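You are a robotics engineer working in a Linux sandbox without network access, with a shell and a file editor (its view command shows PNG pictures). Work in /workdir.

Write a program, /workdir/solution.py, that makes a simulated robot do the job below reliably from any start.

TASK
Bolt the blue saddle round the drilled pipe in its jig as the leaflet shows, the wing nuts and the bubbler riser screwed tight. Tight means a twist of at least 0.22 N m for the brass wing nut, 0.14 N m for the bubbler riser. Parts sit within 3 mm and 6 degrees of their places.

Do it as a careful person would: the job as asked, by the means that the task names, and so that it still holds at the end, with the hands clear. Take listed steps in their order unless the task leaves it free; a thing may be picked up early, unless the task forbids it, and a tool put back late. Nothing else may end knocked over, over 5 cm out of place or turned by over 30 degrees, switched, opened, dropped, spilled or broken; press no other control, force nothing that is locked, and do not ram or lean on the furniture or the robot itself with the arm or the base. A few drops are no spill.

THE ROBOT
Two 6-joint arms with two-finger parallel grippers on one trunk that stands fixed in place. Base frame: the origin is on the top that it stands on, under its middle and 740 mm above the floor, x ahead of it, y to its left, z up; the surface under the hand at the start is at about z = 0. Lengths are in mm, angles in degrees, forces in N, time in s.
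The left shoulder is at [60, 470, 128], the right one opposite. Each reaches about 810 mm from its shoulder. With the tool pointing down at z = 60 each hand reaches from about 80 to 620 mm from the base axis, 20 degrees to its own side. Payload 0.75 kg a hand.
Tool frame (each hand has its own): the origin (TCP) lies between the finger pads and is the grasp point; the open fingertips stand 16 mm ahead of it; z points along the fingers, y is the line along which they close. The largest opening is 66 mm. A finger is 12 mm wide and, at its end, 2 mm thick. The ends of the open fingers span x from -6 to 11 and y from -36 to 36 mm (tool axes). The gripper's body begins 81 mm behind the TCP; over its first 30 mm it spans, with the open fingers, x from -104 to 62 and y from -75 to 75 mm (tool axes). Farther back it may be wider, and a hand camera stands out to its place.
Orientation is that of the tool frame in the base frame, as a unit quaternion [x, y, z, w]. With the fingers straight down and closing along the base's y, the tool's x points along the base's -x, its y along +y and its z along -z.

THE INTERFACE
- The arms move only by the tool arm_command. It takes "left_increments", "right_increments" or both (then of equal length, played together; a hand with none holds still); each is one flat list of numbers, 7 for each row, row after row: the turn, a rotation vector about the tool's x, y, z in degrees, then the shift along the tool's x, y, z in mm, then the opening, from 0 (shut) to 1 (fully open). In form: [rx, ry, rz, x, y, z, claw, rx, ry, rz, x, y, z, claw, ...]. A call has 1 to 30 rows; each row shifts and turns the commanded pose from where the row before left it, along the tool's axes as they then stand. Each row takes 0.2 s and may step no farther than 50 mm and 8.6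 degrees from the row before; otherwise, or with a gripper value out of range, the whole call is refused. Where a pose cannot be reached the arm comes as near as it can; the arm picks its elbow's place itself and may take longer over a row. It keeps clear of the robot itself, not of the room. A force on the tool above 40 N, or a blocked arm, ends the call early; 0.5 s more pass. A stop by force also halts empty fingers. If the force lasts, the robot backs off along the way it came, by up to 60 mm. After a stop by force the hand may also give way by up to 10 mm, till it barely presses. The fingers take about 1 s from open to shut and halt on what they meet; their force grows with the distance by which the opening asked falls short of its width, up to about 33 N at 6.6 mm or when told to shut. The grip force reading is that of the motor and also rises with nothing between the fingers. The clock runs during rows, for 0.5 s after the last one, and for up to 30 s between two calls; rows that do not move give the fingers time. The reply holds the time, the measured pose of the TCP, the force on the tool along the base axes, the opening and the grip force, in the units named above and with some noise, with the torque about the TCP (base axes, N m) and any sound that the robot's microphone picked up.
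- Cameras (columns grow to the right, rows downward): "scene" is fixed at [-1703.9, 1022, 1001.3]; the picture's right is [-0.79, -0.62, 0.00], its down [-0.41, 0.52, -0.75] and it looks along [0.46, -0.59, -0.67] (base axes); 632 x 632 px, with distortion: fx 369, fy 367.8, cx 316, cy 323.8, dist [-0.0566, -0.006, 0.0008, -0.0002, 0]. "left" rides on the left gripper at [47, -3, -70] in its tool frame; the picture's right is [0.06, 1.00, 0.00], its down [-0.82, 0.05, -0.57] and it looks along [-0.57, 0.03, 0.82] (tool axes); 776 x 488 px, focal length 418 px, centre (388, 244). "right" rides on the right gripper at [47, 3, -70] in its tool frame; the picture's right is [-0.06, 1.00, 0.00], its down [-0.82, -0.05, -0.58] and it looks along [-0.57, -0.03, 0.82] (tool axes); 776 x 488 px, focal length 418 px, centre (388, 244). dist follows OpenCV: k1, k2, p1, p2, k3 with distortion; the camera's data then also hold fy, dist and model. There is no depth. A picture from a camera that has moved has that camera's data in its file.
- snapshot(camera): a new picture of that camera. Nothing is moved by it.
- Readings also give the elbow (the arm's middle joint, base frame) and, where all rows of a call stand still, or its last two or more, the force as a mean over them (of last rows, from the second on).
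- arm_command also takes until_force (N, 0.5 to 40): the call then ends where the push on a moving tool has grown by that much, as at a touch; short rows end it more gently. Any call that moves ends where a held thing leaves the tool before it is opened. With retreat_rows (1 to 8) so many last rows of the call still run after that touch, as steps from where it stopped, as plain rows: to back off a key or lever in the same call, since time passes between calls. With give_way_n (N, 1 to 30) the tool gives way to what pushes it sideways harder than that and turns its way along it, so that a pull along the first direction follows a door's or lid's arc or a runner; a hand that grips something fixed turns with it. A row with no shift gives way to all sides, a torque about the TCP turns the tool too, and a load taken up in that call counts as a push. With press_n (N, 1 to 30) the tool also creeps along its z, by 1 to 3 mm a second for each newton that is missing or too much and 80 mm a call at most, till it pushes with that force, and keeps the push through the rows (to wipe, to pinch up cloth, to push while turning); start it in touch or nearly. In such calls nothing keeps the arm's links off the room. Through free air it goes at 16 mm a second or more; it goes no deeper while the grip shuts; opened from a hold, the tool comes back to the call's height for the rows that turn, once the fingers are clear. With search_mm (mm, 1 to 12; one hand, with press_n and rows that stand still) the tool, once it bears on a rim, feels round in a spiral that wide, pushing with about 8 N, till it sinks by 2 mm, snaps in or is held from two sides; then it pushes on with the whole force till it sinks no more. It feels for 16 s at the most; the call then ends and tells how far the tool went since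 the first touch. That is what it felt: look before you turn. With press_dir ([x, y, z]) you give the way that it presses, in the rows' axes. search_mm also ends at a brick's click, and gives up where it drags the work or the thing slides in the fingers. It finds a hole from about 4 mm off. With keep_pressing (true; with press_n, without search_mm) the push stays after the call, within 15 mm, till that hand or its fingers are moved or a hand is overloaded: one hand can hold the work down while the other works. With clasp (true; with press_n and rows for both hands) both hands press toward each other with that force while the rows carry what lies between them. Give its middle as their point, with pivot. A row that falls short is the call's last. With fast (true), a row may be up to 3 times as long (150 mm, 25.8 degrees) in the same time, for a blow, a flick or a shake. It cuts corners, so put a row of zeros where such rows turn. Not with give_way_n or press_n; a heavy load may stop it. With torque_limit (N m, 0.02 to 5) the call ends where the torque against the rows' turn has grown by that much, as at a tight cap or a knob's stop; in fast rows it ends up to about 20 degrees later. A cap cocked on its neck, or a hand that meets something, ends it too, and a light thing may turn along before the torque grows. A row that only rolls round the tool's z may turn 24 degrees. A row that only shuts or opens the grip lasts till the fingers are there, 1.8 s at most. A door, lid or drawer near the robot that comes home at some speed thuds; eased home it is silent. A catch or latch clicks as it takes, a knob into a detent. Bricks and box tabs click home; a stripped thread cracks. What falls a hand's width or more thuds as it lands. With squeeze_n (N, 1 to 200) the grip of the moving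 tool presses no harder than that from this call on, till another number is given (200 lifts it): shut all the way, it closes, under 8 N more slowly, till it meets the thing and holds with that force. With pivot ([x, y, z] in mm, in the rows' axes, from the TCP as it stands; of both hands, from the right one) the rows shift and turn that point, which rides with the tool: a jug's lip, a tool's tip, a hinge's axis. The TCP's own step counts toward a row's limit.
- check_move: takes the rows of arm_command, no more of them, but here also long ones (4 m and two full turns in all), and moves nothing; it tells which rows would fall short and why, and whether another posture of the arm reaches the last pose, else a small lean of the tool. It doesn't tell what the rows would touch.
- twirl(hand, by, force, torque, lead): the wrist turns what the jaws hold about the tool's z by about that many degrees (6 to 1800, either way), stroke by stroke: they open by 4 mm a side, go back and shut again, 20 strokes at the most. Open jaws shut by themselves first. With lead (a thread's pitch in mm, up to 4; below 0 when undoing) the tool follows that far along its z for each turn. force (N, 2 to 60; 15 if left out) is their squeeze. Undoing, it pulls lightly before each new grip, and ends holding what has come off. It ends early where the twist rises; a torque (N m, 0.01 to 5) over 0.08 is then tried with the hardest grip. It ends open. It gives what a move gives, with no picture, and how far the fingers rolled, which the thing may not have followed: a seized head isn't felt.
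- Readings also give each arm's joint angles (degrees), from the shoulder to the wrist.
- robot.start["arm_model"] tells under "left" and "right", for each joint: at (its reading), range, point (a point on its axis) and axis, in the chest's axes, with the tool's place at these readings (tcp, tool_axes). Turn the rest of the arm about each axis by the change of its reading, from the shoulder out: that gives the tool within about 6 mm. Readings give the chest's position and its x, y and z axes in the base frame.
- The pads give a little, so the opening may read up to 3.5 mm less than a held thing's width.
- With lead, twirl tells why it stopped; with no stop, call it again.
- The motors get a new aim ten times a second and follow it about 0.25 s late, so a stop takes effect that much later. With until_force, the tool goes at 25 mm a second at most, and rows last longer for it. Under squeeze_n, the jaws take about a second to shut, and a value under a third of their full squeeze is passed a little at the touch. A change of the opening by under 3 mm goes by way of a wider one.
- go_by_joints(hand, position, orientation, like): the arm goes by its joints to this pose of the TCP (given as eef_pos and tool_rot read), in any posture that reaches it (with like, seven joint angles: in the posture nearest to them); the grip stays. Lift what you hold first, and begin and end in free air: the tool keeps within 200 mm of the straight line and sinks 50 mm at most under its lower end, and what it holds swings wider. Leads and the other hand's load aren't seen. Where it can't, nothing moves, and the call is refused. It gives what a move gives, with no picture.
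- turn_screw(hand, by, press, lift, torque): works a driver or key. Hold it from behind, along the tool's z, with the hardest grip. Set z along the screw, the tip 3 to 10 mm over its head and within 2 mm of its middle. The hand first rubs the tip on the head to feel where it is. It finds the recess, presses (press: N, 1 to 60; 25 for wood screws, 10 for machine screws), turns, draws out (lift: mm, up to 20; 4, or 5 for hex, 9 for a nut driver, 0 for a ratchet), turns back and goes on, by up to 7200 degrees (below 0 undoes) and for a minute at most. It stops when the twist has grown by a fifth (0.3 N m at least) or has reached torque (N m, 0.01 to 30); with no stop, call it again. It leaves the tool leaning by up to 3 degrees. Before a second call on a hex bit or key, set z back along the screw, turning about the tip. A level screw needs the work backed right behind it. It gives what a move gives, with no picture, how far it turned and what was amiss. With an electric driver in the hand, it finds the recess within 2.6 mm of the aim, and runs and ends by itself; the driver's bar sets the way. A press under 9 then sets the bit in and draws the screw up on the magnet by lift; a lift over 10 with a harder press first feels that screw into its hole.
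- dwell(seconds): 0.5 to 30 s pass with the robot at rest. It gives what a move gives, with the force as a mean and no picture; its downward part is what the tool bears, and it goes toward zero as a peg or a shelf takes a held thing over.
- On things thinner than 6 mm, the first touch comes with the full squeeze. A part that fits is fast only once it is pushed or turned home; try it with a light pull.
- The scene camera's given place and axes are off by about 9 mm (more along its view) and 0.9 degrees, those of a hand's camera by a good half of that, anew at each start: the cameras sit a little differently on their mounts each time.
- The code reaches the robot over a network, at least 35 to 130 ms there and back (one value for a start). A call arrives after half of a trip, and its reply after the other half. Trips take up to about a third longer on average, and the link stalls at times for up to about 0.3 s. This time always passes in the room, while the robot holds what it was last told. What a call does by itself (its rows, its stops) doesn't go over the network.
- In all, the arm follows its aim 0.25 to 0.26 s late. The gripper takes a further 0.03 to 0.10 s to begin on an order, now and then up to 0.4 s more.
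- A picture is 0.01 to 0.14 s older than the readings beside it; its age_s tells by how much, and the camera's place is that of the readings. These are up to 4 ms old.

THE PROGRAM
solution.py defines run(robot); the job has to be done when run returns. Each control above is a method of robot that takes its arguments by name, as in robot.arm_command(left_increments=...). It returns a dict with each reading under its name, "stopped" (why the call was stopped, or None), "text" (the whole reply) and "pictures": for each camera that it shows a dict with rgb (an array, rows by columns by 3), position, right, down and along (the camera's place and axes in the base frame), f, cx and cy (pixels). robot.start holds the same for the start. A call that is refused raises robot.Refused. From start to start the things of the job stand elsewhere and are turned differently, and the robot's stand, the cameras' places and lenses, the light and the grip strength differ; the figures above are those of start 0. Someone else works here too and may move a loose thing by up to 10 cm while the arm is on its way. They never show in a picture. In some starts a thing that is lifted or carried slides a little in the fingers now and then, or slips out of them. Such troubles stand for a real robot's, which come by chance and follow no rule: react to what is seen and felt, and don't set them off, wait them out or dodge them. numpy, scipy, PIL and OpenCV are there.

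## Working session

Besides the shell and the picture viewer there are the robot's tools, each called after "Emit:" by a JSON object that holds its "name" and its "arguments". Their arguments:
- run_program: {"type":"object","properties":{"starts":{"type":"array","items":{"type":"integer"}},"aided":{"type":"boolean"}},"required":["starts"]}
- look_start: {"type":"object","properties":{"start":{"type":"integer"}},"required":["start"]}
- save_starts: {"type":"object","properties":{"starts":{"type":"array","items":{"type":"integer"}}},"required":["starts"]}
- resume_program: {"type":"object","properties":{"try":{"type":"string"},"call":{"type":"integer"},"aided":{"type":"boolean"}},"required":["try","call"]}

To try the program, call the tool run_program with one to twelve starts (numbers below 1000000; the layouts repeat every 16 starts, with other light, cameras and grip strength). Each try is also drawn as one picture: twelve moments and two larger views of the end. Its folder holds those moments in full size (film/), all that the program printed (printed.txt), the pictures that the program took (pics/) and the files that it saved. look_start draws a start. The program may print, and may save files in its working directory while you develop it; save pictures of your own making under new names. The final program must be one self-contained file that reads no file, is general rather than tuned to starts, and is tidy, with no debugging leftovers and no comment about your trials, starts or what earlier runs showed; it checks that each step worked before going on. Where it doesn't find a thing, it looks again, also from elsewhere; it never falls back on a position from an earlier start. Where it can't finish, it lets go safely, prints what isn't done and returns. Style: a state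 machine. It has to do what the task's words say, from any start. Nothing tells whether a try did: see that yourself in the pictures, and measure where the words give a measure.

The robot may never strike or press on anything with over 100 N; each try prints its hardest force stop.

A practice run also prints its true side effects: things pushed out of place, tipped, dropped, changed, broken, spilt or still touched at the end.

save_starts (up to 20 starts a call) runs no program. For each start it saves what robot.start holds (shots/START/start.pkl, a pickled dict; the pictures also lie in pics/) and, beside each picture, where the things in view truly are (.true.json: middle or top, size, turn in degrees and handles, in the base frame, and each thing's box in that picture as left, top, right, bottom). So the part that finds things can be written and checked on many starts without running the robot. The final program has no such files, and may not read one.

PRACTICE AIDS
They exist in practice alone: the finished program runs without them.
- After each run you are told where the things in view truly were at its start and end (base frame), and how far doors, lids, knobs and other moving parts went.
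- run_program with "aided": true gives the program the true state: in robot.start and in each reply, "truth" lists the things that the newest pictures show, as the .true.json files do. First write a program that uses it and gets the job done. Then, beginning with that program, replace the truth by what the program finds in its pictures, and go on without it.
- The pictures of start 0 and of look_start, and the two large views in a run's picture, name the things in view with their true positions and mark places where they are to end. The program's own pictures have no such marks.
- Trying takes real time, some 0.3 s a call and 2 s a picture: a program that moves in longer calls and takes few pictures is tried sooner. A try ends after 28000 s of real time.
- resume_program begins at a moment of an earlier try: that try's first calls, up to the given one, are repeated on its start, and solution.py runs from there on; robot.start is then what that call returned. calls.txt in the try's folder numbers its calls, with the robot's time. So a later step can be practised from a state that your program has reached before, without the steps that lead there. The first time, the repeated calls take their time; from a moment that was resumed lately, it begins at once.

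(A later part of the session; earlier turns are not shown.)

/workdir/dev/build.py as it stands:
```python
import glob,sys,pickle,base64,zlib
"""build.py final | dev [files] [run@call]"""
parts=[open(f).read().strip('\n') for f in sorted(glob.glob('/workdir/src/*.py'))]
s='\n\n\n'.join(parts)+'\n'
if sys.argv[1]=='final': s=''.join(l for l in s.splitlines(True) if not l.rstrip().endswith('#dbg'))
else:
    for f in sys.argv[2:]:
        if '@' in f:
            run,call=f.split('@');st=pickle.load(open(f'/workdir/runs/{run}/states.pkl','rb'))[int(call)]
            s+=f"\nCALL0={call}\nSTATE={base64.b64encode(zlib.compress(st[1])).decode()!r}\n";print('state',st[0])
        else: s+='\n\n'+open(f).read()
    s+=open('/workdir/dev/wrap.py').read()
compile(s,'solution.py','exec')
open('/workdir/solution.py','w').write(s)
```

```bash
cd /workdir && cat src/f_models.py src/g_calib.py src/h_kinds.py
```

```text
# ---------------------------------------------------------------- the things of the job

POST_X, POST_TOP, BOARD_TOP = 40.0, 40.0, 16.0
FLANGE, FLANGE_GAP, PIPE_RADIUS = 4.6, 2.5, 16.7


def jig_solids():
    """x runs from post to post, y along the pipe."""
    solids = [block(-62.2, 62.2, -125.15, 125.15, 0, BOARD_TOP, lines={0: 0.15})]
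    for a in (-1, 1):
        post = [circle(13, BOARD_TOP), circle(13, POST_TOP), hexagon(14.4, POST_TOP), hexagon(14.4, POST_TOP - 5)]
        solids += [Solid(post, trust=0.15, lines={0: 0, 1: 2, 2: 1, 3: 0}).moved(pose(x=a * POST_X)),
                   block(-29.85, 29.85, a * 101.4, a * 115.9, BOARD_TOP, 50.3, trust=0.5, lines={0: 0}),
                   block(-29.85, 29.85, a * 80.1, a * 101.4, BOARD_TOP, 28.8, trust=0.3, lines={0: 0})]
        for b in (-1, 1):
            solids += [block(b * 17.8, b * 29.85, a * 80.1, a * 101.4, 28.8, 44.1, trust=0.3, lines={0: 0}),
                       spot(3.4, 12, 2).moved(pose(b * 53.5, a * 116.8, BOARD_TOP + 0.3))]
    return solids


def arch():
    """Half a saddle, about the pipe's axis (x)."""
    inner, outer, top = 16.9, 21.4, FLANGE_GAP + FLANGE
    a, b = (np.linspace(s, np.pi - s, 13) for s in (np.arcsin(top / outer), np.arcsin(FLANGE_GAP / inner)))
    bend = np.c_[-outer * np.cos(a), outer * np.sin(a), -inner * np.cos(b), inner * np.sin(b)]
    return strap(24, [(-53, top, -53, FLANGE_GAP), *bend, (53, top, 53, FLANGE_GAP)])


def bolt_holes(z):
    return [spot(4.75, trust=1.5).moved(pose(y=side * POST_X, z=z)) for side in (-1, 1)]


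def pipe_solids():
    mouth = circle(6.2, 0, 24)
    mouth[:, 2] = np.sqrt(PIPE_RADIUS ** 2 - mouth[:, 1] ** 2)
    tube = lathe([(13.3, -100), (PIPE_RADIUS, -100), (PIPE_RADIUS, 100), (13.3, 100)], 48, lines={0: 0.5, 3: 0.5})
    return [tube.moved(pose(ry=90)), Solid([mouth, mouth + [0, 0, 0.02]], trust=0, lines={1: 3})]


def nut_solids():
    wing = [(7.6, 4.2), (11.2, 6.5), (15.4, 12), (17.25, 19.1), (15.1, 22.6), (9.8, 22.1), (8.8, 20.4), (6.25, 12.7)]
    wing = Solid([[(x, y, z) for x, z in wing] for y in (1.5, -1.5)])
    return [lathe([(8.15, 0), (6.65, 12.7), (4.25, 12.7), (4.25, 1)], 24, lines={0: 0.3, 3: 0}), wing, wing.moved(pose(rz=180))]


def rack_solids():
    """The board with a ridge under each washer and a holder at its other end."""
    ridges = [block(-22, 22, y - 4, y + 4, 8, 16, trust=0.3, lines={0: 0}) for y in RIDGES]
    holder = lathe([(12, 8), (12, 16), (6.35, 16), (6.35, 8)], 24, trust=0.5, lines={0: 0, 3: 0})
    return [block(-26, 26, -85, 85, 0, 8, lines={0: 0.2}), *ridges, holder.moved(pose(y=55))]


def cradle_solids():
    """The pipe rest: two V-blocks on a bar."""
    cheek = Solid([[(x, 19.5, 4), (x, 28, 12.5), (x, 19.5, 21), (x, 11, 12.5)] for x in (-10, 10)])
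    solids = [block(-55, 55, -7, 7, 0, 8, lines={0: 0.3})]
    for x in (-65, 65):
        solids += [block(x - 10, x + 10, -28, 28, 0, 8, trust=0.5), cheek.moved(pose(x)), cheek.moved(pose(x, rz=180))]
    return solids


RIDGES = (0.0, -55.0)
TURRET = Mesh([lathe([(108, 0), (108, 20), (76, 20), (76, 75), (58, 75), (58, 160)], 16)])
MAST = Mesh([lathe([(55, 0), (55, 60), (40, 60), (40, 560)], 16)])
CRADLE = Mesh(cradle_solids())
LEAFLET = Mesh([Solid([[(0, y, 0), (193, y, 0), (153, y, 265)] for y in (210, -210)], lines={0: 0.3, 1: 0.3})])
JIG = Mesh(jig_solids())
RACK = Mesh(rack_solids())
BOARDS = {JIG: BOARD_TOP, RACK: 8.0}
BOLT = Mesh([Solid([hexagon(13.05, 0, 6), hexagon(13.05, 5.3, 6)], lines={0: 0.2}),
             lathe([(4, 5.3), (4, 29.3), (3, 31.2)], 24, lines={0: 0.3, 2: 1.5})])
LOWER = Mesh([arch().moved(pose(z=22.2, ry=180)), block(-24, 24, -11.75, 11.75, 0, 4, trust=0.2), *bolt_holes(19.7)])
PIPE = Mesh(pipe_solids())
GROMMET = Mesh([lathe([(5.5, 0), (5.5, 8.5), (11, 8.5), (11, 10.8), (7, 10.8), (7, 20.3), (6.2, 21.2), (3.3, 21.2), (3.3, 12)],
                      24, lines={0: 0.2, 3: 0.4, 4: 0.2, 6: 0.3, 7: 2, 8: 0})])
OUTLET = Mesh([arch().moved(pose(z=-FLANGE_GAP)), *bolt_holes(FLANGE),
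               lathe([(14.55, 12), (14.55, 43.4), (14, 44), (11.9, 44), (10.9, 43), (10.9, 22)], lines={0: 0, 5: 0})])
WASHER = Mesh([lathe([(10, 0), (10, 1.8), (4.5, 1.8), (4.5, 0)], 32, lines={0: 0.1, 3: 0})])
NUT = Mesh(nut_solids())
RISER = Mesh([lathe([(10.25, 0), (10.5, 14), (10.5, 62.3), (13.25, 62.3), (13, 80), (6, 80), (6, 84.5), (11, 84.5),
                     (11, 86.5), (4, 88)], lines={0: 0.4, 1: 0, 3: 0.5, 5: 0, 6: 0, 9: 0})])
# ---------------------------------------------------------------- calibration at the jig

def viewpoint(target, distance, yaw, pitch=0.0, roll=0.0, off_axis=18.0):
    """The tool pose that shows the target in the free part of the picture, ahead of the fingers."""
    axes = pose(rz=yaw) @ pose(ry=-pitch) @ pose(rx=roll) @ DOWN
    sight = np.array([-np.sin(np.radians(off_axis)), 0, np.cos(np.radians(off_axis))])
    return frame(np.asarray(target) - axes[:3, :3] @ (distance * sight + CAMERA_MOUNT[:3, 3]), axes)


def radial(azimuth, radius, height, pitch=0.0, spin=0.0):
    """A tool pose in polar terms about the shoulder; the fingers point outward by pitch."""
    return pose(*SHOULDER[:2], rz=azimuth) @ pose(radius, 0, height, ry=-pitch) @ pose(rz=spin) @ DOWN


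class Calibration:
    """What the readings miss, from pictures of the jig and of the fingers.

    x holds five joint offsets, the camera's seat (6), the height and lean of the arm's base (3) and the jig's place (3).
    """

    SIGMAS = np.r_[1.5, 1.5, [3] * 3, [6] * 3, [0.35] * 3, 1.5, 0.4, 0.4, 15, 15, 5]
    READING_NOISE = np.diag(np.r_[[0.15] * 3, [0.06] * 3] ** 2)

    def __init__(self, arm):
        self.arm = arm
        self.x, self.mean, self.information = np.zeros(17), np.zeros(17), precision(self.SIGMAS)
        self.covariance = np.linalg.inv(self.information)
        self.sightings = []

    @property
    def jig(self):
        return pose(*self.x[14:16], rz=self.x[16])

    @staticmethod
    def chain(x):
        """Joint offsets, camera seat and base."""
        base = pose(*SHOULDER + [0, 0, x[11]], *x[12:14]) @ pose(*-SHOULDER)
        return np.r_[0, x[:5]], CAMERA_MOUNT @ pose(*x[5:11]), base

    def jig_in_camera(self, x, q_read):
        offsets, mount, base = self.chain(x)
        return inv(base @ forward(q_read + offsets) @ mount) @ pose(*x[14:16], rz=x[16])

    def see_fingers(self, pictures):
        """The fingertips show where the camera sits on the hand."""
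        meshes = [Mesh(finger_solids(p.opening)[:2]) for p in pictures]
        for picture in pictures:
            picture.set_blind(np.broadcast_to(np.arange(picture.height)[:, None] > 330, picture.blind.shape))
        shifts, nominal = grid(*[np.arange(-18, 18.1, 1)] * 3), inv(CAMERA_MOUNT)
        merit = sum(Outline(p, m, nominal, spacing=8).sweep(nominal, -shifts, 4) for p, m in zip(pictures, meshes))
        fit = Fit(lambda x: [(p, m, inv(CAMERA_MOUNT @ pose(*x)), True) for p, m in zip(pictures, meshes)],
                  np.r_[shifts[merit.argmax()], 0, 0, 0], np.zeros(6), 10 * self.information[5:11, 5:11])
        if max(fit.support.values(), default=0) > 0.45:
            jacobian = slopes(lambda x: apply(inv(CAMERA_MOUNT @ pose(*x)), [4, 0, 10]), fit.x)[1]
            known = jacobian.T @ precision(0.2, 0.2, 0.35) @ jacobian
            self.information[5:11, 5:11] += known
            self.mean[5:11] = np.linalg.solve(self.information[5:11, 5:11], known @ fit.x)
            self.solve()
        for picture in pictures:
            self.arm.register(picture)
        return fit

    def spot_jig(self, picture, near):
        """Look for the jig round a point of the table. Tells whether it was found."""
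        outline = Outline(picture, JIG, picture.view @ pose(*near), spacing=10, whole=True)
        shifts = grid(np.arange(-140, 141, 5), np.arange(-200, 201, 5), [0]) @ picture.camera[:3, :3]
        poses = [picture.view @ pose(*near, rz=yaw) for yaw in range(-44, 45, 4)]
        found = picture.camera @ outline.search(poses, shifts, 4)[0]
        self.x[14:] = self.mean[14:] = *found[:2, 3], yaw_of(found)
        self.information[14:, 14:] = precision(60, 60, 15)
        return self.see_jig(picture, spotted=True)

    def see_jig(self, picture, hiders=(), spotted=False):
        """Take in a picture of the jig; hiders are (mesh, pose in the camera frame). Tells whether it was of use."""
        expected = self.jig_in_camera(self.x, picture.q_read)
        jacobian = slopes(lambda x: gap(self.jig_in_camera(x, picture.q_read), expected), self.x)[1]
        doubt = jacobian @ self.covariance @ jacobian.T + self.READING_NOISE
        outline = Outline(picture, JIG, expected, hiders, spacing=8)
        self.support = 0
        if len(outline.points) < 40:
            return False
        start, blur = np.zeros(6), np.sqrt(doubt[0, 0] + doubt[1, 1]) * picture.f / abs(expected[2, 3])
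        if blur > 2.5 and not spotted:
            span, twist = min(3 * blur, 60) * expected[2, 3] / picture.f, min(3 * np.sqrt(doubt[5, 5]), 9)
            poses = [nudged(expected, [0, 0, 0, 0, 0, a]) for a in np.linspace(-twist, twist, 9)]
            start = gap(outline.search(poses, grid(*[np.linspace(-span, span, 31)] * 2, [0]), 4)[0], expected)
        fit = Fit(lambda x: [(picture, JIG, nudged(expected, x), True)] + [(picture, *h, False) for h in hiders],
                  start, np.zeros(6), np.linalg.inv(doubt), (5, 4, 3, 2, 1.5, 1, 1) if blur > 2.5 else (2.5, 1.5, 1, 1))
        self.support = fit.support.get(0, 0)
        if self.support < 0.5 or fit.x @ np.linalg.solve(doubt, fit.x) > 100:
            return False
        unpulled = fit.x + np.linalg.solve(fit.information + 1e-6 * np.eye(6), np.linalg.solve(doubt, fit.x))
        known = np.linalg.inv(np.linalg.inv(0.15 * fit.information + 1e-6 * np.eye(6)) + self.READING_NOISE)
        self.sightings.append((picture.q_read, nudged(expected, unpulled), known))
        self.solve()
        self.arm.register(picture)
        return True

    def solve(self):
        for _ in range(2):
            information, pull = self.information.copy(), self.information @ (self.mean - self.x)
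            for q_read, seen, known in self.sightings:
                miss, jacobian = slopes(lambda x: gap(self.jig_in_camera(x, q_read), seen), self.x)
                known = known / max(1.0, miss @ known @ miss / 20) if len(self.sightings) > 8 else known
                information += jacobian.T @ known @ jacobian
                pull -= jacobian.T @ known @ miss
            self.covariance = np.linalg.inv(information)
            self.x = self.x + self.covariance @ pull
        self.arm.offsets, self.arm.mount, self.arm.base = self.chain(self.x)
# ---------------------------------------------------------------- kinds of things

PALE, BLACK, WOOD, BRASS = (0.0, 0.0, 0.085), (-0.04, -0.02, 0.08), (0.15, -0.3, 0.12), (0.1, -0.58, 0.2)
ORANGE, GREEN, BLUE = (0.65, -0.42, 0.24), (-0.52, -0.45, 0.19), (-0.4, 0.48, 0.25)
UP = np.array([0.0, 0.0, 1.0])


class Grip:
    """The pads close on a handle of a part; the fingertips reach past its middle by depth."""

    def __init__(self, handle, depth, yaw, tilt, roll):
        self.handle, self.point, self.width, self.angles = handle, handle.point, handle.width, (yaw, tilt, roll)
        self.cost = handle.cost + 1.5 * handle.depths.index(depth)
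        self.straight = not (tilt or roll or handle.cost)
        self.pad = np.array([PAD_X, 0, FINGERTIP - depth])
        self.tool = pose(*self.point, rz=yaw) @ pose(rx=roll) @ pose(ry=tilt) @ DOWN @ pose(*-self.pad)
        self.opening = min(self.width + 12, FULL_OPENING)


class Handle:
    """A place where a part can be gripped. With no yaws it is round."""

    def __init__(self, point, width, depths, yaws=None, rolls=(0,), tilts=range(-48, 49, 12), cost=0.0):
        self.point, self.width, self.depths = np.array(point, float), width, depths
        self.yaws, self.rolls, self.tilts, self.cost = yaws, rolls, tilts, cost

    def grips(self, place, topples):
        """The grips from above, with the part at a place."""
        upright, level = lean_of(place) < 10, np.degrees(np.arctan2(place[2, 1], place[2, 0]))
        yaws = self.yaws or np.arange(0, 360, 15) + (0 if upright else level)
        tilts = range(-180, 180, 6) if topples and not upright else self.tilts
        grips = [Grip(self, self.depths[0], *angles) for angles in grid(yaws, tilts, self.rolls)]
        return [Grip(self, depth, *grip.angles) for grip in grips if lean_of(place @ grip.tool @ DOWN) < 60
                for depth in self.depths]


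class Kind:
    """How to know a thing: its shape, its hues by height, the turn after which it looks the same,
    the radius of the blob that it makes, and the heights at which it may stand."""

    def __init__(self, name, mesh, hues, period, radius, heights=(0.0,), handles=(), topples=True):
        self.name, self.mesh, self.hues, self.period, self.radius = name, mesh, hues, period, radius
        self.heights, self.handles, self.topples = heights, handles, topples
        self.middle = (mesh.points.min(0) + mesh.points.max(0)) / 2
        self.size = norm(mesh.points - self.middle).max()

    def yaws(self, period):
        count = max(int(np.ceil(np.radians(period) * self.size / 5)), 1)
        return np.arange(count) * period / count

    def twins(self, place):
        """The poses in which it looks the same."""
        return [place @ pose(rz=yaw) for yaw in range(0, 360, self.period or 15)]

    @cached_property
    def faces(self):
        """The normals of its hull, each divided by that face's distance from the centre of weight."""
        planes = ConvexHull(self.mesh.points - self.mesh.cloud.mean(0)).equations
        return planes[:, :3] / -planes[:, 3:]

    def settled(self, ups):
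        """For each direction of it that points up as it is let go on the table, the one that does in the end."""
        for _ in range(12):
            ups = -unit(self.faces[(ups @ self.faces.T).argmin(1)])
        return ups

    def grounded(self, attitude):
        """Its pose on the table, with its middle over the origin."""
        return frame([*-attitude[:2, :3] @ self.middle, -(self.mesh.points @ attitude[2, :3]).min()], attitude)

    @cached_property
    def upright(self):
        """Its poses when it stands as it should."""
        return [pose(z=z, rz=yaw) for z in self.heights for yaw in self.yaws(self.period)]

    @cached_property
    def fallen(self):
        """Its poses when it lies in some other way."""
        rests, twins = [UP], np.array(self.twins(np.eye(4)))[:, :3, :3]
        for up in self.settled(unit(grid(*[about(1, 0.25) + 0.01] * 3))) if self.topples else ():
            if angle_between((twins @ up)[:, None], np.array(rests)).min() > 14:
                rests.append(up)
        return [pose(rz=yaw) @ self.grounded(pose(0, 0, 0, *swing_to(up, UP))) for up in rests[1:] for yaw in self.yaws(360)]


ACROSS, ALONG = (-90, 90), (0, 180)
BOLTS = Kind("bolt", BOLT, {8: PALE}, 60, 7, handles=[
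    Handle((0, 0, 24), 8, (7,)), Handle((0, 0, 20), 8, (3.5, 2, 0.5), cost=2)])
LOWERS = Kind("lower saddle half", LOWER, {15: BLUE}, 180, 45, handles=[
    Handle((0, 0, 3.5), 48, (2,), ACROSS), Handle((0, 0, 0.5), 23.5, (2, 0), ALONG, cost=1),
    *(Handle((0, y, 17), 48, (6, 1), ACROSS, cost=4) for y in (-21, 21)),
    *(Handle((x, 0, 3.4), 6.8, (6,), ALONG, ACROSS, cost=1) for x in (-17, 17))])
PIPES = Kind("pipe", PIPE, {25: PALE}, 180, 90, (PIPE_RADIUS, 25.0), topples=False, handles=[
    Handle((x, 0, 0), 2 * PIPE_RADIUS, (3,), ALONG, range(-180, 180, 12), cost=abs(x) / 4) for x in (0, -42, 42)])
GROMMETS = Kind("grommet", GROMMET, {13: ORANGE}, 0, 9, (0.0, 8.0), handles=[
    Handle((0, 0, 17.5), 14, (4.5, 2.5, 0.5)), Handle((0, 0, 3.5), 11, (2.5, 0.5), cost=3)])
OUTLETS = Kind("saddle outlet", OUTLET, {12: BLUE}, 180, 45, handles=[
    Handle((0, 0, 37), 29, (8,), ALONG), Handle((0, 0, 37), 29, (8, 4), cost=1),
    *(Handle((0, y, 4), 48, (6, 1), ACROSS, cost=6) for y in (-21, 21))])
WASHERS = Kind("washer", WASHER, {1: PALE, 17: PALE}, 0, 9, (0.0, 16.0), topples=False, handles=[
    Handle((0, 0, 0.9), 20, (3.5, 2, 0.5, -0.7), tilts=(0, 12, 24, 36))])
NUTS = Kind("wing nut", NUT, {10: BRASS}, 180, 9, handles=[
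    Handle((0, 0, 10), 14, (3,), ALONG, (0, -12, 12, -24, 24)), Handle((0, 0, 19), 34.5, (4, 2, 0), ACROSS, cost=2)])
RISERS = Kind("bubbler riser", RISER, {15: BLACK, 78: GREEN}, 0, 12, handles=[Handle((0, 0, 72), 26.3, (8, 5))])
RACKS = Kind("washer board", RACK, {8: WOOD}, 360, 70, topples=False)
CRADLES = Kind("pipe rest", CRADLE, {10: WOOD}, 180, 90, topples=False)


class Thing:
    """Something on the bench. A part that is fitted also has a seat: its pose in the jig's frame."""

    def __init__(self, mesh, place, kind=None, merit=1.0):
        self.mesh, self.pose, self.kind, self.merit = mesh, place, kind, merit
        self.seat = None

    @property
    def middle(self):
        return apply(self.pose, self.kind.middle)

    def distance(self, points):
        """How far points lie outside its box."""
        planes = self.mesh.box.planes
        return (apply(inv(self.pose), points) @ planes[:, :3].T + planes[:, 3]).max(-1)

    def body(self, picture):
        return self.mesh, picture.view @ self.pose

    def grips(self):
        return [grip for handle in self.kind.handles for grip in handle.grips(self.pose, self.kind.topples)]


# ---------------------------------------------------------------- the leaflet's steps

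class Step:
    """A part and its seat in the jig's frame.

    The part begins to enter at the height entry over its seat, and is let go at the height release. Once it is in,
    it has some play along and about its axes. It is centred on the part of the step named as its base, if any.
    A part with a thread has its pitch and the twist that makes it tight.
    """

    def __init__(self, kind, seat, entry, release, play, base=None, pitch=0.0, twist=0.0):
        self.kind, self.seat, self.entry, self.release, self.play = kind, seat, entry, release, np.array(play)
        self.base, self.pitch, self.twist = base, pitch, twist
        self.part, self.tight = None, False

    @property
    def height(self):
        return self.part.seat[2, 3] - self.seat[2, 3]

    def aim(self):
        """The seat, centred on the base as that truly sits."""
        if not self.base:
            return self.seat
        base = self.base.part
        return frame([*apply(base.seat, base.mesh.points[:, 2].max() * UP)[:2], self.seat[2, 3]], self.seat)

    def sits_well(self):
        seat = self.part.seat
        return (norm(seat[:2, 3] - self.aim()[:2, 3]) < 3.5 and self.height < self.release + (1.8 if self.pitch else 3)
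                and lean_of(seat) < 4 + 2 * self.play[3])


def leaflet_steps():
    sides = (POST_X, -POST_X)
    bolts = [Step(BOLTS, pose(x, 0, POST_TOP - 5), 5, 0, (0.7, 0.7, 0.3, 1.5, 1.5, 10)) for x in sides]
    lower = Step(LOWERS, pose(z=25.5, rz=90), 25.6, 0, (1, 1, 1, 1.5, 1.5, 1.5))
    pipe = Step(PIPES, pose(z=47.6, rz=90), 20, 1.5, (1, 0.5, 0.7, 4, 0.5, 0.5))
    grommet = Step(GROMMETS, pose(z=55.8), 8.5, 0, (1, 1, 1, 5, 5, 1), pipe)
    outlet = Step(OUTLETS, pose(z=50, rz=90), 16.2, 0, (1, 1, 1, 3, 1, 1))
    washers = [Step(WASHERS, pose(x, 0, 54.4), 11.8, 4, (0.7, 0.7, 2, 5, 5, 1), bolt) for x, bolt in zip(sides, bolts)]
    nuts = [Step(NUTS, pose(x, 0, 56.2), 10, 7, (0.7, 0.7, 1.5, 1.5, 1.5, 12), bolt, 1.25, 0.22)
            for x, bolt in zip(sides, bolts)]
    riser = Step(RISERS, pose(z=80), 14, 10, (1, 1, 1.5, 1.5, 1.5, 1), outlet, 1.81, 0.14)
    return [*bolts, lower, pipe, grommet, outlet, *washers, *nuts, riser]
```

```bash
cd /workdir && cat src/i_find.py src/j_room.py; cat dev/wrap.py dev/o.sh
```

```text
# ---------------------------------------------------------------- finding things in pictures

def hiders(picture, thing, others):
    """Those of the other things that may stand between the camera and this one."""
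    eye, sight = picture.camera[:3, 3], thing.middle - picture.camera[:3, 3]
    line = eye + np.linspace(0, 1, 30)[:, None] * sight
    return [other.body(picture) for other in others if other.distance(line).min() < thing.kind.size]


def best_views(pictures, thing, others, count):
    """The pictures that show most of a thing."""
    points = apply(thing.pose, thing.mesh.cloud[::max(1, len(thing.mesh.cloud) // 40)])
    worth = []
    for picture in pictures:
        seen = apply(picture.view, points)
        shown = picture.shows(picture.project(seen)) & (seen[:, 2] > 20)
        shown[shown] = ~hidden(seen[shown], hiders(picture, thing, others))
        worth.append((shown.mean() > 0.4) * shown.mean() ** 2 / norm(seen.mean(0)))
    return [pictures[i] for i in np.argsort(worth)[::-1][:count] if worth[i] > 0]


def hue_share(pictures, thing, others=()):
    """The share of a thing's visible surface that has its hues."""
    shares = []
    for picture in pictures:
        mask = picture.silhouette([thing.body(picture)]) & ~picture.blind
        pixels = np.argwhere(cv2.erode(mask.astype(np.uint8), np.ones((3, 3))))[:, ::-1]
        shares += [picture.likeness(thing.kind.hues.values(), pixels).mean()] if len(pixels) else []
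    return float(np.mean(shares)) if shares else 0.0


def refine(pictures, thing, sigmas, others=(), reaches=(4, 2.5, 1.5, 1.0, 1.0), centre=None):
    """The thing fitted to the pictures. The sigmas tell how far it may be off along and about the axes of centre."""
    centre = pose(*thing.middle) if centre is None else centre
    screens = [(p, *body, False) for p in pictures for body in hiders(p, thing, others)]

    def placed(x):
        return centre @ pose(*x) @ inv(centre) @ thing.pose

    fit = Fit(lambda x: [(p, thing.mesh, p.view @ placed(x), True) for p in pictures] + screens,
              np.zeros(6), np.zeros(6), precision(sigmas), reaches, spacing=3.0 if thing.kind.size < 30 else 6.0)
    support = sum(fit.support[i] * fit.seen[i] for i in fit.seen) / (sum(fit.seen.values()) + 15)
    fitted = Thing(thing.mesh, placed(fit.x), thing.kind)
    fitted.support, fitted.share = support, hue_share(pictures, fitted)
    fitted.last = np.float64(fit.support.get(len(pictures) - 1, 0))
    fitted.merit = support * min(1.0, 0.3 + 1.5 * fitted.share)
    return fitted


def identify(pictures, kind, point, span, attitudes, others=(), keep=2):
    """The likeliest pose of a thing whose middle lies within span of a point of the table, or None."""
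    views = best_views(pictures, Thing(kind.mesh, pose(*point) @ attitudes[0], kind), others, 3)
    if not views:
        return None
    scale = min(norm(apply(p.view, [*point, 10])) for p in views) / views[0].f
    spread = 4 if max(kind.size / 12, span / 8) > 2 * scale else 2
    shifts = grid(*[about(span, 0.8 * spread * scale)] * 2, [0])
    ranking = []
    for attitude in attitudes:
        start = pose(*point) @ attitude
        outlines = [Outline(p, kind.mesh, p.view @ start, spacing=max(3, kind.size / scale / 9)) for p in views]
        merit = sum(o.weights.sum() * o.sweep(o.picture.view @ start, shifts @ o.picture.camera[:3, :3], spread)
                    for o in outlines) / (sum(o.weights.sum() for o in outlines) + 5)
        ranking.append((merit.max(), pose(*shifts[merit.argmax()]) @ start))
    ranking.sort(key=lambda entry: -entry[0])
    fits = []
    for _, place in ranking[:keep]:
        lean = 0.5 if lean_of(place) < 1 else 5
        fits.append(refine(views, Thing(kind.mesh, place, kind), (5, 5, 1.5, lean, lean, 10), others))
    return max(fits, key=lambda thing: thing.merit)


def turned_to_hole(pictures, pipe):
    """The pipe rolled so that its hole is where the pictures show it, or else at the side that they don't show."""
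    axes = pose(*pipe.pose[:3, 3], rz=np.degrees(np.arctan2(pipe.pose[1, 0], pipe.pose[0, 0])))
    rolls, disc = about(180, 2), np.r_[circle(2, PIPE_RADIUS, 4), circle(4.2, PIPE_RADIUS - 0.5, 8)]
    places = [axes @ pose(x, rx=roll) for x, roll in grid(about(6, 2), rolls)]
    spots = np.array([apply(place, disc) for place in places])
    total, views = np.zeros(len(places)), np.zeros(len(places))
    for picture in pictures:
        pixels = [picture.project(apply(picture.view, spots + x * axes[:3, 0])) for x in (0, -15, 15)]
        hole, left, right = (picture.look_up(picture.smooth[..., 1], p).mean(1) + 10 for p in pixels)
        facing = (unit(picture.camera[:3, 3] - spots[:, 0]) * [place[:3, 2] for place in places]).sum(1)
        weight = np.all([picture.shows(p).all(1) for p in pixels], 0) * np.maximum(facing - 0.25, 0)
        total, views = total + weight * (1 - hole / np.minimum(left, right)), views + weight
    darkness = total / (views + 0.1)
    best = darkness.argmax() if darkness.max() > 0.25 else (views - 1e-3 * np.array([lean_of(p) for p in places])).argmin()
    print('  hole', darkness.max().round(2), six(inv(axes) @ places[best]))  #dbg
    return Thing(PIPE, places[best], PIPES, pipe.merit)


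def blobs(pictures, kind, known, area, count):
    """Points of the table, within area (x0, x1, y0, y1), round which the pictures show a kind's hues."""
    step = max(2.0, kind.radius / 10)
    xs, ys = np.arange(*area[:2], step), np.arange(*area[2:], step)
    points = grid(xs, ys)
    sums = np.zeros((len(kind.hues), 2, len(points)))
    for picture in pictures:
        taken = picture.silhouette([thing.body(picture) for thing in known], 3)
        for (total, views), (height, hue) in zip(sums, kind.hues.items()):
            seen = apply(picture.view, np.c_[points, np.full(len(points), height)])
            pixels = picture.project(seen)
            shown = np.flatnonzero(picture.shows(pixels) & (seen[:, 2] > 20) & ~picture.look_up(taken, pixels))
            weight = (300 / norm(seen[shown])) ** 2
            total[shown] += weight * picture.likeness([hue], pixels[shown])
            views[shown] += weight

    def share(layer, radius):
        total, views = (cv2.GaussianBlur(a.reshape(len(xs), -1), (0, 0), radius / 2 / step).ravel() for a in layer)
        return total / (views + 0.25)

    merit = np.max([share(layer, kind.radius) - share(layer, 3 * kind.radius) for layer in sums], 0)
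    for thing in known:
        if thing.mesh is LEAFLET:
            merit[thing.distance(np.c_[points, np.ones(len(points))]) < 14] = 0
    found = []
    while len(found) < count and merit.max() > 0.02:
        found.append(points[merit.argmax()])
        merit[norm(points - found[-1]) < min(1.8 * kind.radius, 60)] = 0
    return found


def search(pictures, kind, known, area, count=1, fallen=False):
    """Up to count things of a kind in an area, the likeliest first."""
    boards = [thing for thing in known if thing.mesh in BOARDS and (fallen or thing.mesh is RACK and kind.size < 20)]
    known = [thing for thing in known if thing not in boards]
    span = 9 if kind.size < 50 else 0.45 * kind.size
    found = []
    for point in blobs(pictures, kind, known, area, 6 if fallen else 14):
        attitudes = kind.upright
        if fallen:
            floor = max([BOARDS[board.mesh] for board in boards if board.distance([*point, 1]) < 0], default=0)
            attitudes = attitudes + [pose(z=floor) @ attitude for attitude in kind.fallen + (attitudes if floor else [])]
        found = sorted(filter(None, [*found, identify(pictures, kind, point, span, attitudes, known)]), key=lambda t: -t.merit)
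        found = [t for i, t in enumerate(found) if all(norm(t.middle - u.middle) > 12 for u in found[:i])][:count]
        if len(found) == count and found[-1].merit > 0.7:
            break
    found = [thing for thing in found if thing.merit > 0.45]
    return [turned_to_hole(pictures, pipe) for pipe in found] if kind is PIPES else found


def mat_hue(pictures):
    """The hue of the bench's mat, which fills most of the pictures."""
    chroma = np.concatenate([picture.chroma[~picture.blind][::50] for picture in pictures])
    counts, xs, ys = np.histogram2d(*chroma.T, bins=about(0.8, 0.02))
    i, k = np.unravel_index(cv2.GaussianBlur(counts, (0, 0), 1.5).argmax(), counts.shape)
    return xs[i] + 0.01, ys[k] + 0.01, 0.07


def mat_share(pictures, points):
    """For each row of points, the share of the mat in what the pictures show there."""
    hue, total, views = mat_hue(pictures), 0, 1
    for picture in pictures:
        seen = apply(picture.view, points)
        pixels = picture.project(seen)
        shown = picture.shows(pixels) & (seen[..., 2] > 20)
        total, views = total + (shown * picture.likeness([hue], pixels)).sum(-1), views + shown.sum(-1)
    return total / views


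def spot_leaflet(pictures, near):
    """A leaflet that stands at the edge of the bench."""
    shifts, best = grid(about(130, 3), about(260, 8), [0]), (0, pose(*near))
    face = grid([5], about(200, 40), [0, 40, 80]) @ [[1, 0, 0], [0, 1, 0], [0.58, 0, 1]]
    covered = np.exp(-8 * mat_share(pictures, face + [*near, 0] + shifts[:, None]))
    for yaw in about(7.5, 1.5):
        start = pose(*near, rz=yaw)
        merit = covered * sum(Outline(p, LEAFLET, p.view @ start, spacing=25, whole=True).sweep(
            p.view @ start, shifts @ p.camera[:3, :3], 4) for p in pictures)
        best = max(best, (merit.max(), pose(*shifts[merit.argmax()]) @ start), key=lambda entry: entry[0])
    return Thing(LEAFLET, best[1], merit=best[0])


def free_spot(pictures, things):
    """A patch of bare mat, in easy reach, on which a part can be set down."""
    spots = np.array([radial(azimuth, radius, 0)[:3, 3] for azimuth, radius in grid(range(-25, 90, 4), range(240, 480, 20))])
    room = np.min([thing.distance(spots + 4 * UP) for thing in things], 0)
    bare = mat_share(pictures, spots[:, None] + np.concatenate([circle(radius, 0, 12) for radius in (20, 45, 70)]))
    return spots[(np.minimum(room, 130) + 200 * bare - np.abs(norm(spots[:, :2] - SHOULDER[:2]) - 350) / 5).argmax()]
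# ---------------------------------------------------------------- keeping clear of things

CRUISE, HOVER, TOUCH = 100.0, 50.0, 1.5


class Space:
    """The room that some things and the table leave free. The table may be touched."""

    def __init__(self, things):
        self.points = np.concatenate([apply(thing.pose, thing.mesh.cloud) for thing in things]).astype(np.float32).T.copy()

    def gaps(self, tool, solids):
        """For each solid that rides with the tool, its distance from the nearest thing or the table, 20 at most."""
        view, out = inv(tool).astype(np.float32), []
        points = view[:3, :3] @ self.points + view[:3, 3:]
        points = points[:, (np.abs(points[:2]) < 150).all(0)]
        for solid in solids:
            corners = solid.rings.reshape(-1, 3)
            near = points[:, ((points > corners.min(0)[:, None] - 20) & (points < corners.max(0)[:, None] + 20)).all(0)]
            out.append(min((solid.planes[:, :3] @ near + solid.planes[:, 3:]).max(0).min(initial=20),
                           apply(tool, corners)[:, 2].min() + TOUCH))
        return np.array(out)

    def crowding(self, tool, opening):
        """A cost that grows as the hand nears things. The blades of the fingers may come closest."""
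        gaps = self.gaps(tool, hand_solids(opening))
        blades, rest = gaps[:2].min(), gaps[2:].min()
        if blades < 0.3 or rest < 5:
            return np.inf
        return (max(4 - blades, 0) / 2) ** 2 + (max(18 - rest, 0) / 6) ** 2


def raised(arm, tool, height):
    """The pose lifted by height, and drawn in as far as the arm's reach then demands."""
    inward = unit(SHOULDER[:2] - tool[:2, 3])
    for drawn in np.arange(0, 200, 10) if height > 0 else ():
        lifted = pose(*drawn * inward, height) @ tool
        if arm.strain(lifted) < 4:
            return lifted
    return tool


def route(arm, space, goal, solids):
    """The lowest way to a pose that passes well clear of all things."""
    start = arm.tool
    corners = np.concatenate([solid.rings.reshape(-1, 3) for solid in solids])
    floor = CRUISE if norm(goal[:2, 3] - start[:2, 3]) > 60 else 0
    best = (-np.inf, None)
    for level in np.arange(floor, 290, 20):
        ends = [raised(arm, t, level - apply(t, corners)[:, 2].min()) for t in (start, goal)]
        across = arm.arc(*ends, 42, 7.5)
        least = min(space.gaps(t, solids).min() for t in [ends[0], *across])
        if least > best[0]:
            best = least, arm.path(start, ends[0], 30, 7.5) + across + across[-1:] + arm.path(ends[1], goal, 25, 7.5)
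        if least > 18:
            break
    if best[0] < 3:
        raise Trouble("there is no free way")
    return best[1]


def helix(arm, axis, hold, wrists, heights):
    """Tool poses that keep a held part on an upright axis, for some angles of the wrist and heights of the part."""
    zero = arm.joints(axis @ inv(hold))[5]
    return [axis @ pose(z=z, rz=zero - wrist) @ inv(hold) for wrist, z in np.broadcast(wrists, heights)]


# ---------------------------------------------------------------- choosing grips

def awkwardness(arm, tool, back):
    """How badly a pose suits the arm, and the pose from which it is approached."""
    lean = lean_of(tool @ DOWN)
    return arm.strain(tool) + 0.5 * arm.strain(back) + (lean / 22) ** 2 if lean < 65 else np.inf


def choose_grip(arm, space, thing, grips, leaving):
    """The grip, if any, that best suits the place where a thing is and the cost of leaving it elsewhere."""
    itself = Space([thing])

    def reach(grip):
        tool = thing.pose @ grip.tool
        return grip.cost + awkwardness(arm, tool, tool @ pose(z=-HOVER))

    def room(grip):
        tool = thing.pose @ grip.tool
        if itself.gaps(tool, hand_solids(grip.width + 3)).min() < 0.2:
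            return np.inf
        return space.crowding(tool, grip.opening) + space.crowding(tool @ pose(z=-HOVER), FULL_OPENING)

    def key(grip):
        yaw, tilt, roll = grip.angles
        return grip.handle, grip.pad[2], yaw % (thing.kind.period or 15), tilt, roll

    alike = {key(grip): grip for grip in grips}
    leave = cache(lambda k: leaving(alike[k]))
    grip, cost = cheapest(grips, reach, room, lambda grip: leave(key(grip)))
    print('  grip', thing.kind.name, round(cost, 1), grip and (grip.point, grip.pad, grip.angles))  #dbg
    return grip


def choose_goal(arm, space, goals, grip, hold, penalty=lambda goal: 0):
    """Of some poses for a held part, the one at which the hand best lets go, and its cost."""
    return cheapest(goals, penalty, lambda goal: awkwardness(arm, goal @ inv(hold), pose(z=HOVER) @ goal @ inv(hold)),
                    lambda goal: space.crowding(pose(z=0.5) @ goal @ inv(hold), grip.width + 6))


LEANS = np.array([pose(rx=roll) @ pose(ry=tilt) @ DOWN for roll, tilt in grid(about(48, 12), about(60, 6))])


def choose_rest(arm, space, kind, spot, grip, hold):
    """The pose at which to let go of a part on the table so that it settles most nearly upright, and its cost."""
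    attitudes = LEANS @ hold
    ups = attitudes[:, 2, :3]
    rests = kind.settled(ups)
    falls = angle_between(ups, rests)
    costs = angle_between(rests, UP) / 3 + (falls / 10) ** 2 + (angle_between(LEANS[:, :3, 2], -UP) / 22) ** 2
    corners = apply(inv(hold), np.concatenate([solid.rings.reshape(-1, 3) for solid in hand_solids(grip.width + 6)[2:]]))
    clear = (ups @ corners.T).min(1) > (ups @ kind.mesh.points.T).min(1) + 4
    sure = angle_between(kind.settled(unit(ups + 0.4 * (ups - rests))), rests) < 10
    penalties, goals = {}, []
    for i in sorted(np.flatnonzero(clear & sure), key=lambda i: costs[i])[:3]:
        place = kind.grounded(attitudes[i] @ pose(0, 0, 0, *unit(swing_to(rests[i], ups[i])) * min(falls[i], 3)))
        for yaw in range(0, 360, 45):
            goals.append(pose(*spot, rz=yaw) @ place)
            penalties[id(goals[-1])] = costs[i]
    return choose_goal(arm, space, goals, grip, hold, lambda goal: penalties[id(goal)])


# ======== dev wrapper
import pickle, contextlib, traceback, io, base64, zlib, sys, time as _time
np.set_printoptions(suppress=True, linewidth=200, precision=2)
class Log:
    def __init__(s,r): s.r=r; s.start=r.start; s.log=[('start',{},s.strip(r.start))]; s.Refused=r.Refused; s.n=0; s.shots=0; s.fits=[]; s.states={}; s.last_truth=r.start.get('truth') or []
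    def strip(s,d): return {k:({c:{a:b for a,b in p.items() if a!='rgb'} for c,p in v.items()} if k=='pictures' else v) for k,v in d.items()}
    def __getattr__(s,n):
        if n.startswith('__'): raise AttributeError(n)
        def f(**kw):
            s.n+=1
            d=getattr(s.r,n)(**kw); s.log.append((n,kw,s.strip(d))); s.shots+=n=='snapshot'
            if d.get('truth'): s.last_truth=d['truth']
            if d.get('stopped') or 'out of reach' in d['text'] or d.get('sound') or d.get('sounds'): print('   !',s.n,d.get('stopped'),[l for l in d['text'].split('\n') if not l.startswith(('left_','right_','chest','time'))])
            return d
        return f
_look=Arm.look
def _look2(s):
    p=_look(s);p.index=LOG.shots-1;return p
Arm.look=_look2
_refine=refine
def refine(pictures,thing,*a,**k):
    r=_refine(pictures,thing,*a,**k)
    LOG.fits.append((thing.kind.name,[(getattr(p,'index',-1),p.view@r.pose,p.view@thing.pose) for p in pictures],r.merit,r.pose));return r
def _shared():
    out={k:v for k,v in globals().items() if isinstance(v,(Mesh,Kind))}
    return {**out,'LOG':LOG}
class _P(pickle.Pickler):
    def persistent_id(s,o):
        if isinstance(o,(Mesh,Kind,Log)): return next((('g',k) for k,v in _shared().items() if v is o),None)
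        if isinstance(o,type) and globals().get(o.__name__) is o and o.__module__==Arm.__module__: return ('g',o.__name__)
        if isinstance(o,Picture): return ('g','_nothing')
_nothing=None
class _U(pickle.Unpickler):
    def persistent_load(s,k): return globals()[k[1]]
def checkpoint(name,obj):
    b=io.BytesIO();_P(b).dump(obj);LOG.states[CALL0+LOG.n]=(name,b.getvalue());print(f'== {name} @ call {CALL0+LOG.n} shot {LOG.shots}')
def restored():
    return _U(io.BytesIO(zlib.decompress(base64.b64decode(STATE)))).load()
def truth(name):
    return [(o['centre'],o['yaw'],o['tilt'],o['foot_top_z']) for o in LOG.last_truth if o['name'].endswith(name)]
CALL0=globals().get('CALL0',0);STATE=globals().get('STATE')
_body=globals().get('body') or run
def run(robot):
    robot=Log(robot);globals()['LOG']=robot;t0=_time.process_time()
    try:
        with open('out.txt','w') as f, contextlib.redirect_stdout(f):
            try: _body(robot)
            except Exception: traceback.print_exc(file=f); print('CRASH',traceback.format_exc()[-200:])
    finally:
        pickle.dump(robot.log,open('log.pkl','wb'));pickle.dump(robot.fits,open('fits.pkl','wb'));pickle.dump(robot.states,open('states.pkl','wb'))
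    print(''.join(open('out.txt').readlines()[-2:])[-300:],'cpu',round(_time.process_time()-t0))
#!/bin/bash
# o.sh run [from-pattern] [lines]
f=/workdir/runs/$1/out.txt
sed 's/array//g;s/np.float64//g;s/np.int64//g;s/ \+/ /g;s/\[ /[/g;s/\(\.[0-9][0-9]\)[0-9]\+/\1/g' $f | awk -v p="$2" 'p==""||$0~p{on=1} on' | head -${3:-400} | cut -c1-${W:-170}
```

```bash
cd /workdir && python3 dev/build.py dev
```

```text
(no output)
```

Emit:
{"name": "run_program", "arguments": {"starts": [3,1], "aided": true}}

```text
start 3: the program ran to its end; ended at 647 s after 410 calls; force stops 0; side effects: none; picture: runs/020_start3/film.png
truly, at the start (base frame, mm): lower saddle half middle [181.0, -78.0, 10.0], turned -146.0 degrees; drilled pipe middle [430.0, -212.0, 25.0], turned -90.0 degrees; saddle outlet middle [471.0, -483.0, 22.0], turned 173.0 degrees; saddle bolt middle [380.0, -56.0, 15.0], turned -34.0 degrees; brass wing nut middle [425.0, -370.0, 12.0], turned -131.0 degrees; brass wing nut middle [326.0, -433.0, 12.0], turned -179.0 degrees; bubbler riser middle [154.0, -176.0, 44.0], turned 144.0 degrees; torn diaphragm middle [440.0, 330.0, 16.0], turned -90.0 degrees; green valve bonnet middle [350.0, 650.0, 29.0], turned -90.0 degrees; valve leaflet middle [629.0, 460.0, 133.0], turned -90.0 degrees; tray middle [380.0, 225.0, 12.0], turned -90.0 degrees; test gauge middle [245.0, -600.0, 44.0], turned -90.0 degrees; pipe rest middle [429.0, -212.0, 11.0], turned -90.0 degrees; pump parts board middle [160.0, -600.0, 10.0], turned -90.0 degrees; washer board middle [364.0, 71.0, 8.0], turned -98.0 degrees
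truly, at the end (base frame, mm): lower saddle half middle [300.0, -190.0, 36.0], turned -90.0 degrees; drilled pipe middle [300.0, -190.0, 48.0], turned -90.0 degrees; orange grommet middle [301.0, -190.0, 67.0], turned 124.0 degrees; saddle outlet middle [301.0, -189.0, 72.0], turned -90.0 degrees; saddle bolt middle [340.0, -190.0, 51.0], turned -30.0 degrees; saddle washer middle [340.0, -190.0, 54.0], turned -23.0 degrees; brass wing nut middle [340.0, -190.0, 75.0], turned -53.0 degrees; bubbler riser middle [154.0, -176.0, 44.0], turned 144.0 degrees; pipe rest middle [429.0, -212.0, 11.0], turned -90.0 degrees; torn diaphragm middle [440.0, 330.0, 16.0], turned -90.0 degrees; green valve bonnet middle [350.0, 650.0, 29.0], turned -90.0 degrees; valve leaflet middle [629.0, 460.0, 133.0], turned -90.0 degrees; washer board middle [364.0, 71.0, 8.0], turned -98.0 degrees; tray middle [380.0, 225.0, 12.0], turned -90.0 degrees; saddle leaflet middle [595.0, -53.0, 133.0], turned -83.0 degrees
>> give_up wing nut 646.3
Not done: wing nut, wing nut, bubbler riser - the wing nut can't be gripped where it lies
 cpu 173

start 1: the program ran to its end; ended at 1679 s after 1232 calls; force stops 0; side effects: none; picture: runs/020_start1/film.png
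truly, at the start (base frame, mm): lower saddle half middle [136.0, -19.0, 10.0], turned -175.0 degrees; drilled pipe middle [414.0, -262.0, 25.0], turned -110.0 degrees; saddle outlet middle [393.0, -480.0, 22.0], turned -105.0 degrees; saddle bolt middle [347.0, 98.0, 15.0], turned 2.0 degrees; saddle bolt middle [341.0, 61.0, 15.0], turned -69.0 degrees; brass wing nut middle [309.0, -370.0, 12.0], turned 51.0 degrees; bubbler riser middle [178.0, -307.0, 44.0], turned 5.0 degrees; washer board middle [203.0, 118.0, 8.0], turned -95.0 degrees; new diaphragm middle [270.0, 245.0, 16.0], turned -90.0 degrees; tray middle [380.0, 225.0, 12.0], turned -90.0 degrees; pipe rest middle [413.0, -261.0, 11.0], turned -110.0 degrees; saddle leaflet middle [610.0, -227.0, 133.0], turned -93.0 degrees; test gauge middle [245.0, -600.0, 44.0], turned -90.0 degrees; torn diaphragm middle [440.0, 330.0, 16.0], turned -90.0 degrees
truly, at the end (base frame, mm): lower saddle half middle [300.0, -190.0, 36.0], turned 90.0 degrees; drilled pipe middle [300.0, -190.0, 48.0], turned -90.0 degrees; orange grommet middle [301.0, -190.0, 67.0], turned -65.0 degrees; saddle outlet middle [301.0, -189.0, 72.0], turned -90.0 degrees; saddle bolt middle [260.0, -190.0, 51.0], turned -30.0 degrees; saddle bolt middle [340.0, -190.0, 51.0], turned -90.0 degrees; saddle washer middle [340.0, -189.0, 53.0], turned 23.0 degrees; brass wing nut middle [346.0, -228.0, 25.0], turned 168.0 degrees; bubbler riser middle [178.0, -307.0, 44.0], turned 5.0 degrees; pipe rest middle [414.0, -262.0, 11.0], turned -110.0 degrees; valve leaflet middle [629.0, 460.0, 133.0], turned -90.0 degrees; torn diaphragm middle [440.0, 330.0, 16.0], turned -90.0 degrees; saddle leaflet middle [610.0, -227.0, 133.0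], turned -93.0 degrees; tray middle [380.0, 225.0, 12.0], turned -90.0 degrees; new diaphragm middle [270.0, 245.0, 16.0], turned -90.0 degrees; washer board middle [203.0, 118.0, 8.0], turned -95.0 degrees
>> give_up wing nut 1678.5
Not done: wing nut, wing nut, bubbler riser - the wing nut can't be gripped where it lies
 cpu 395
```

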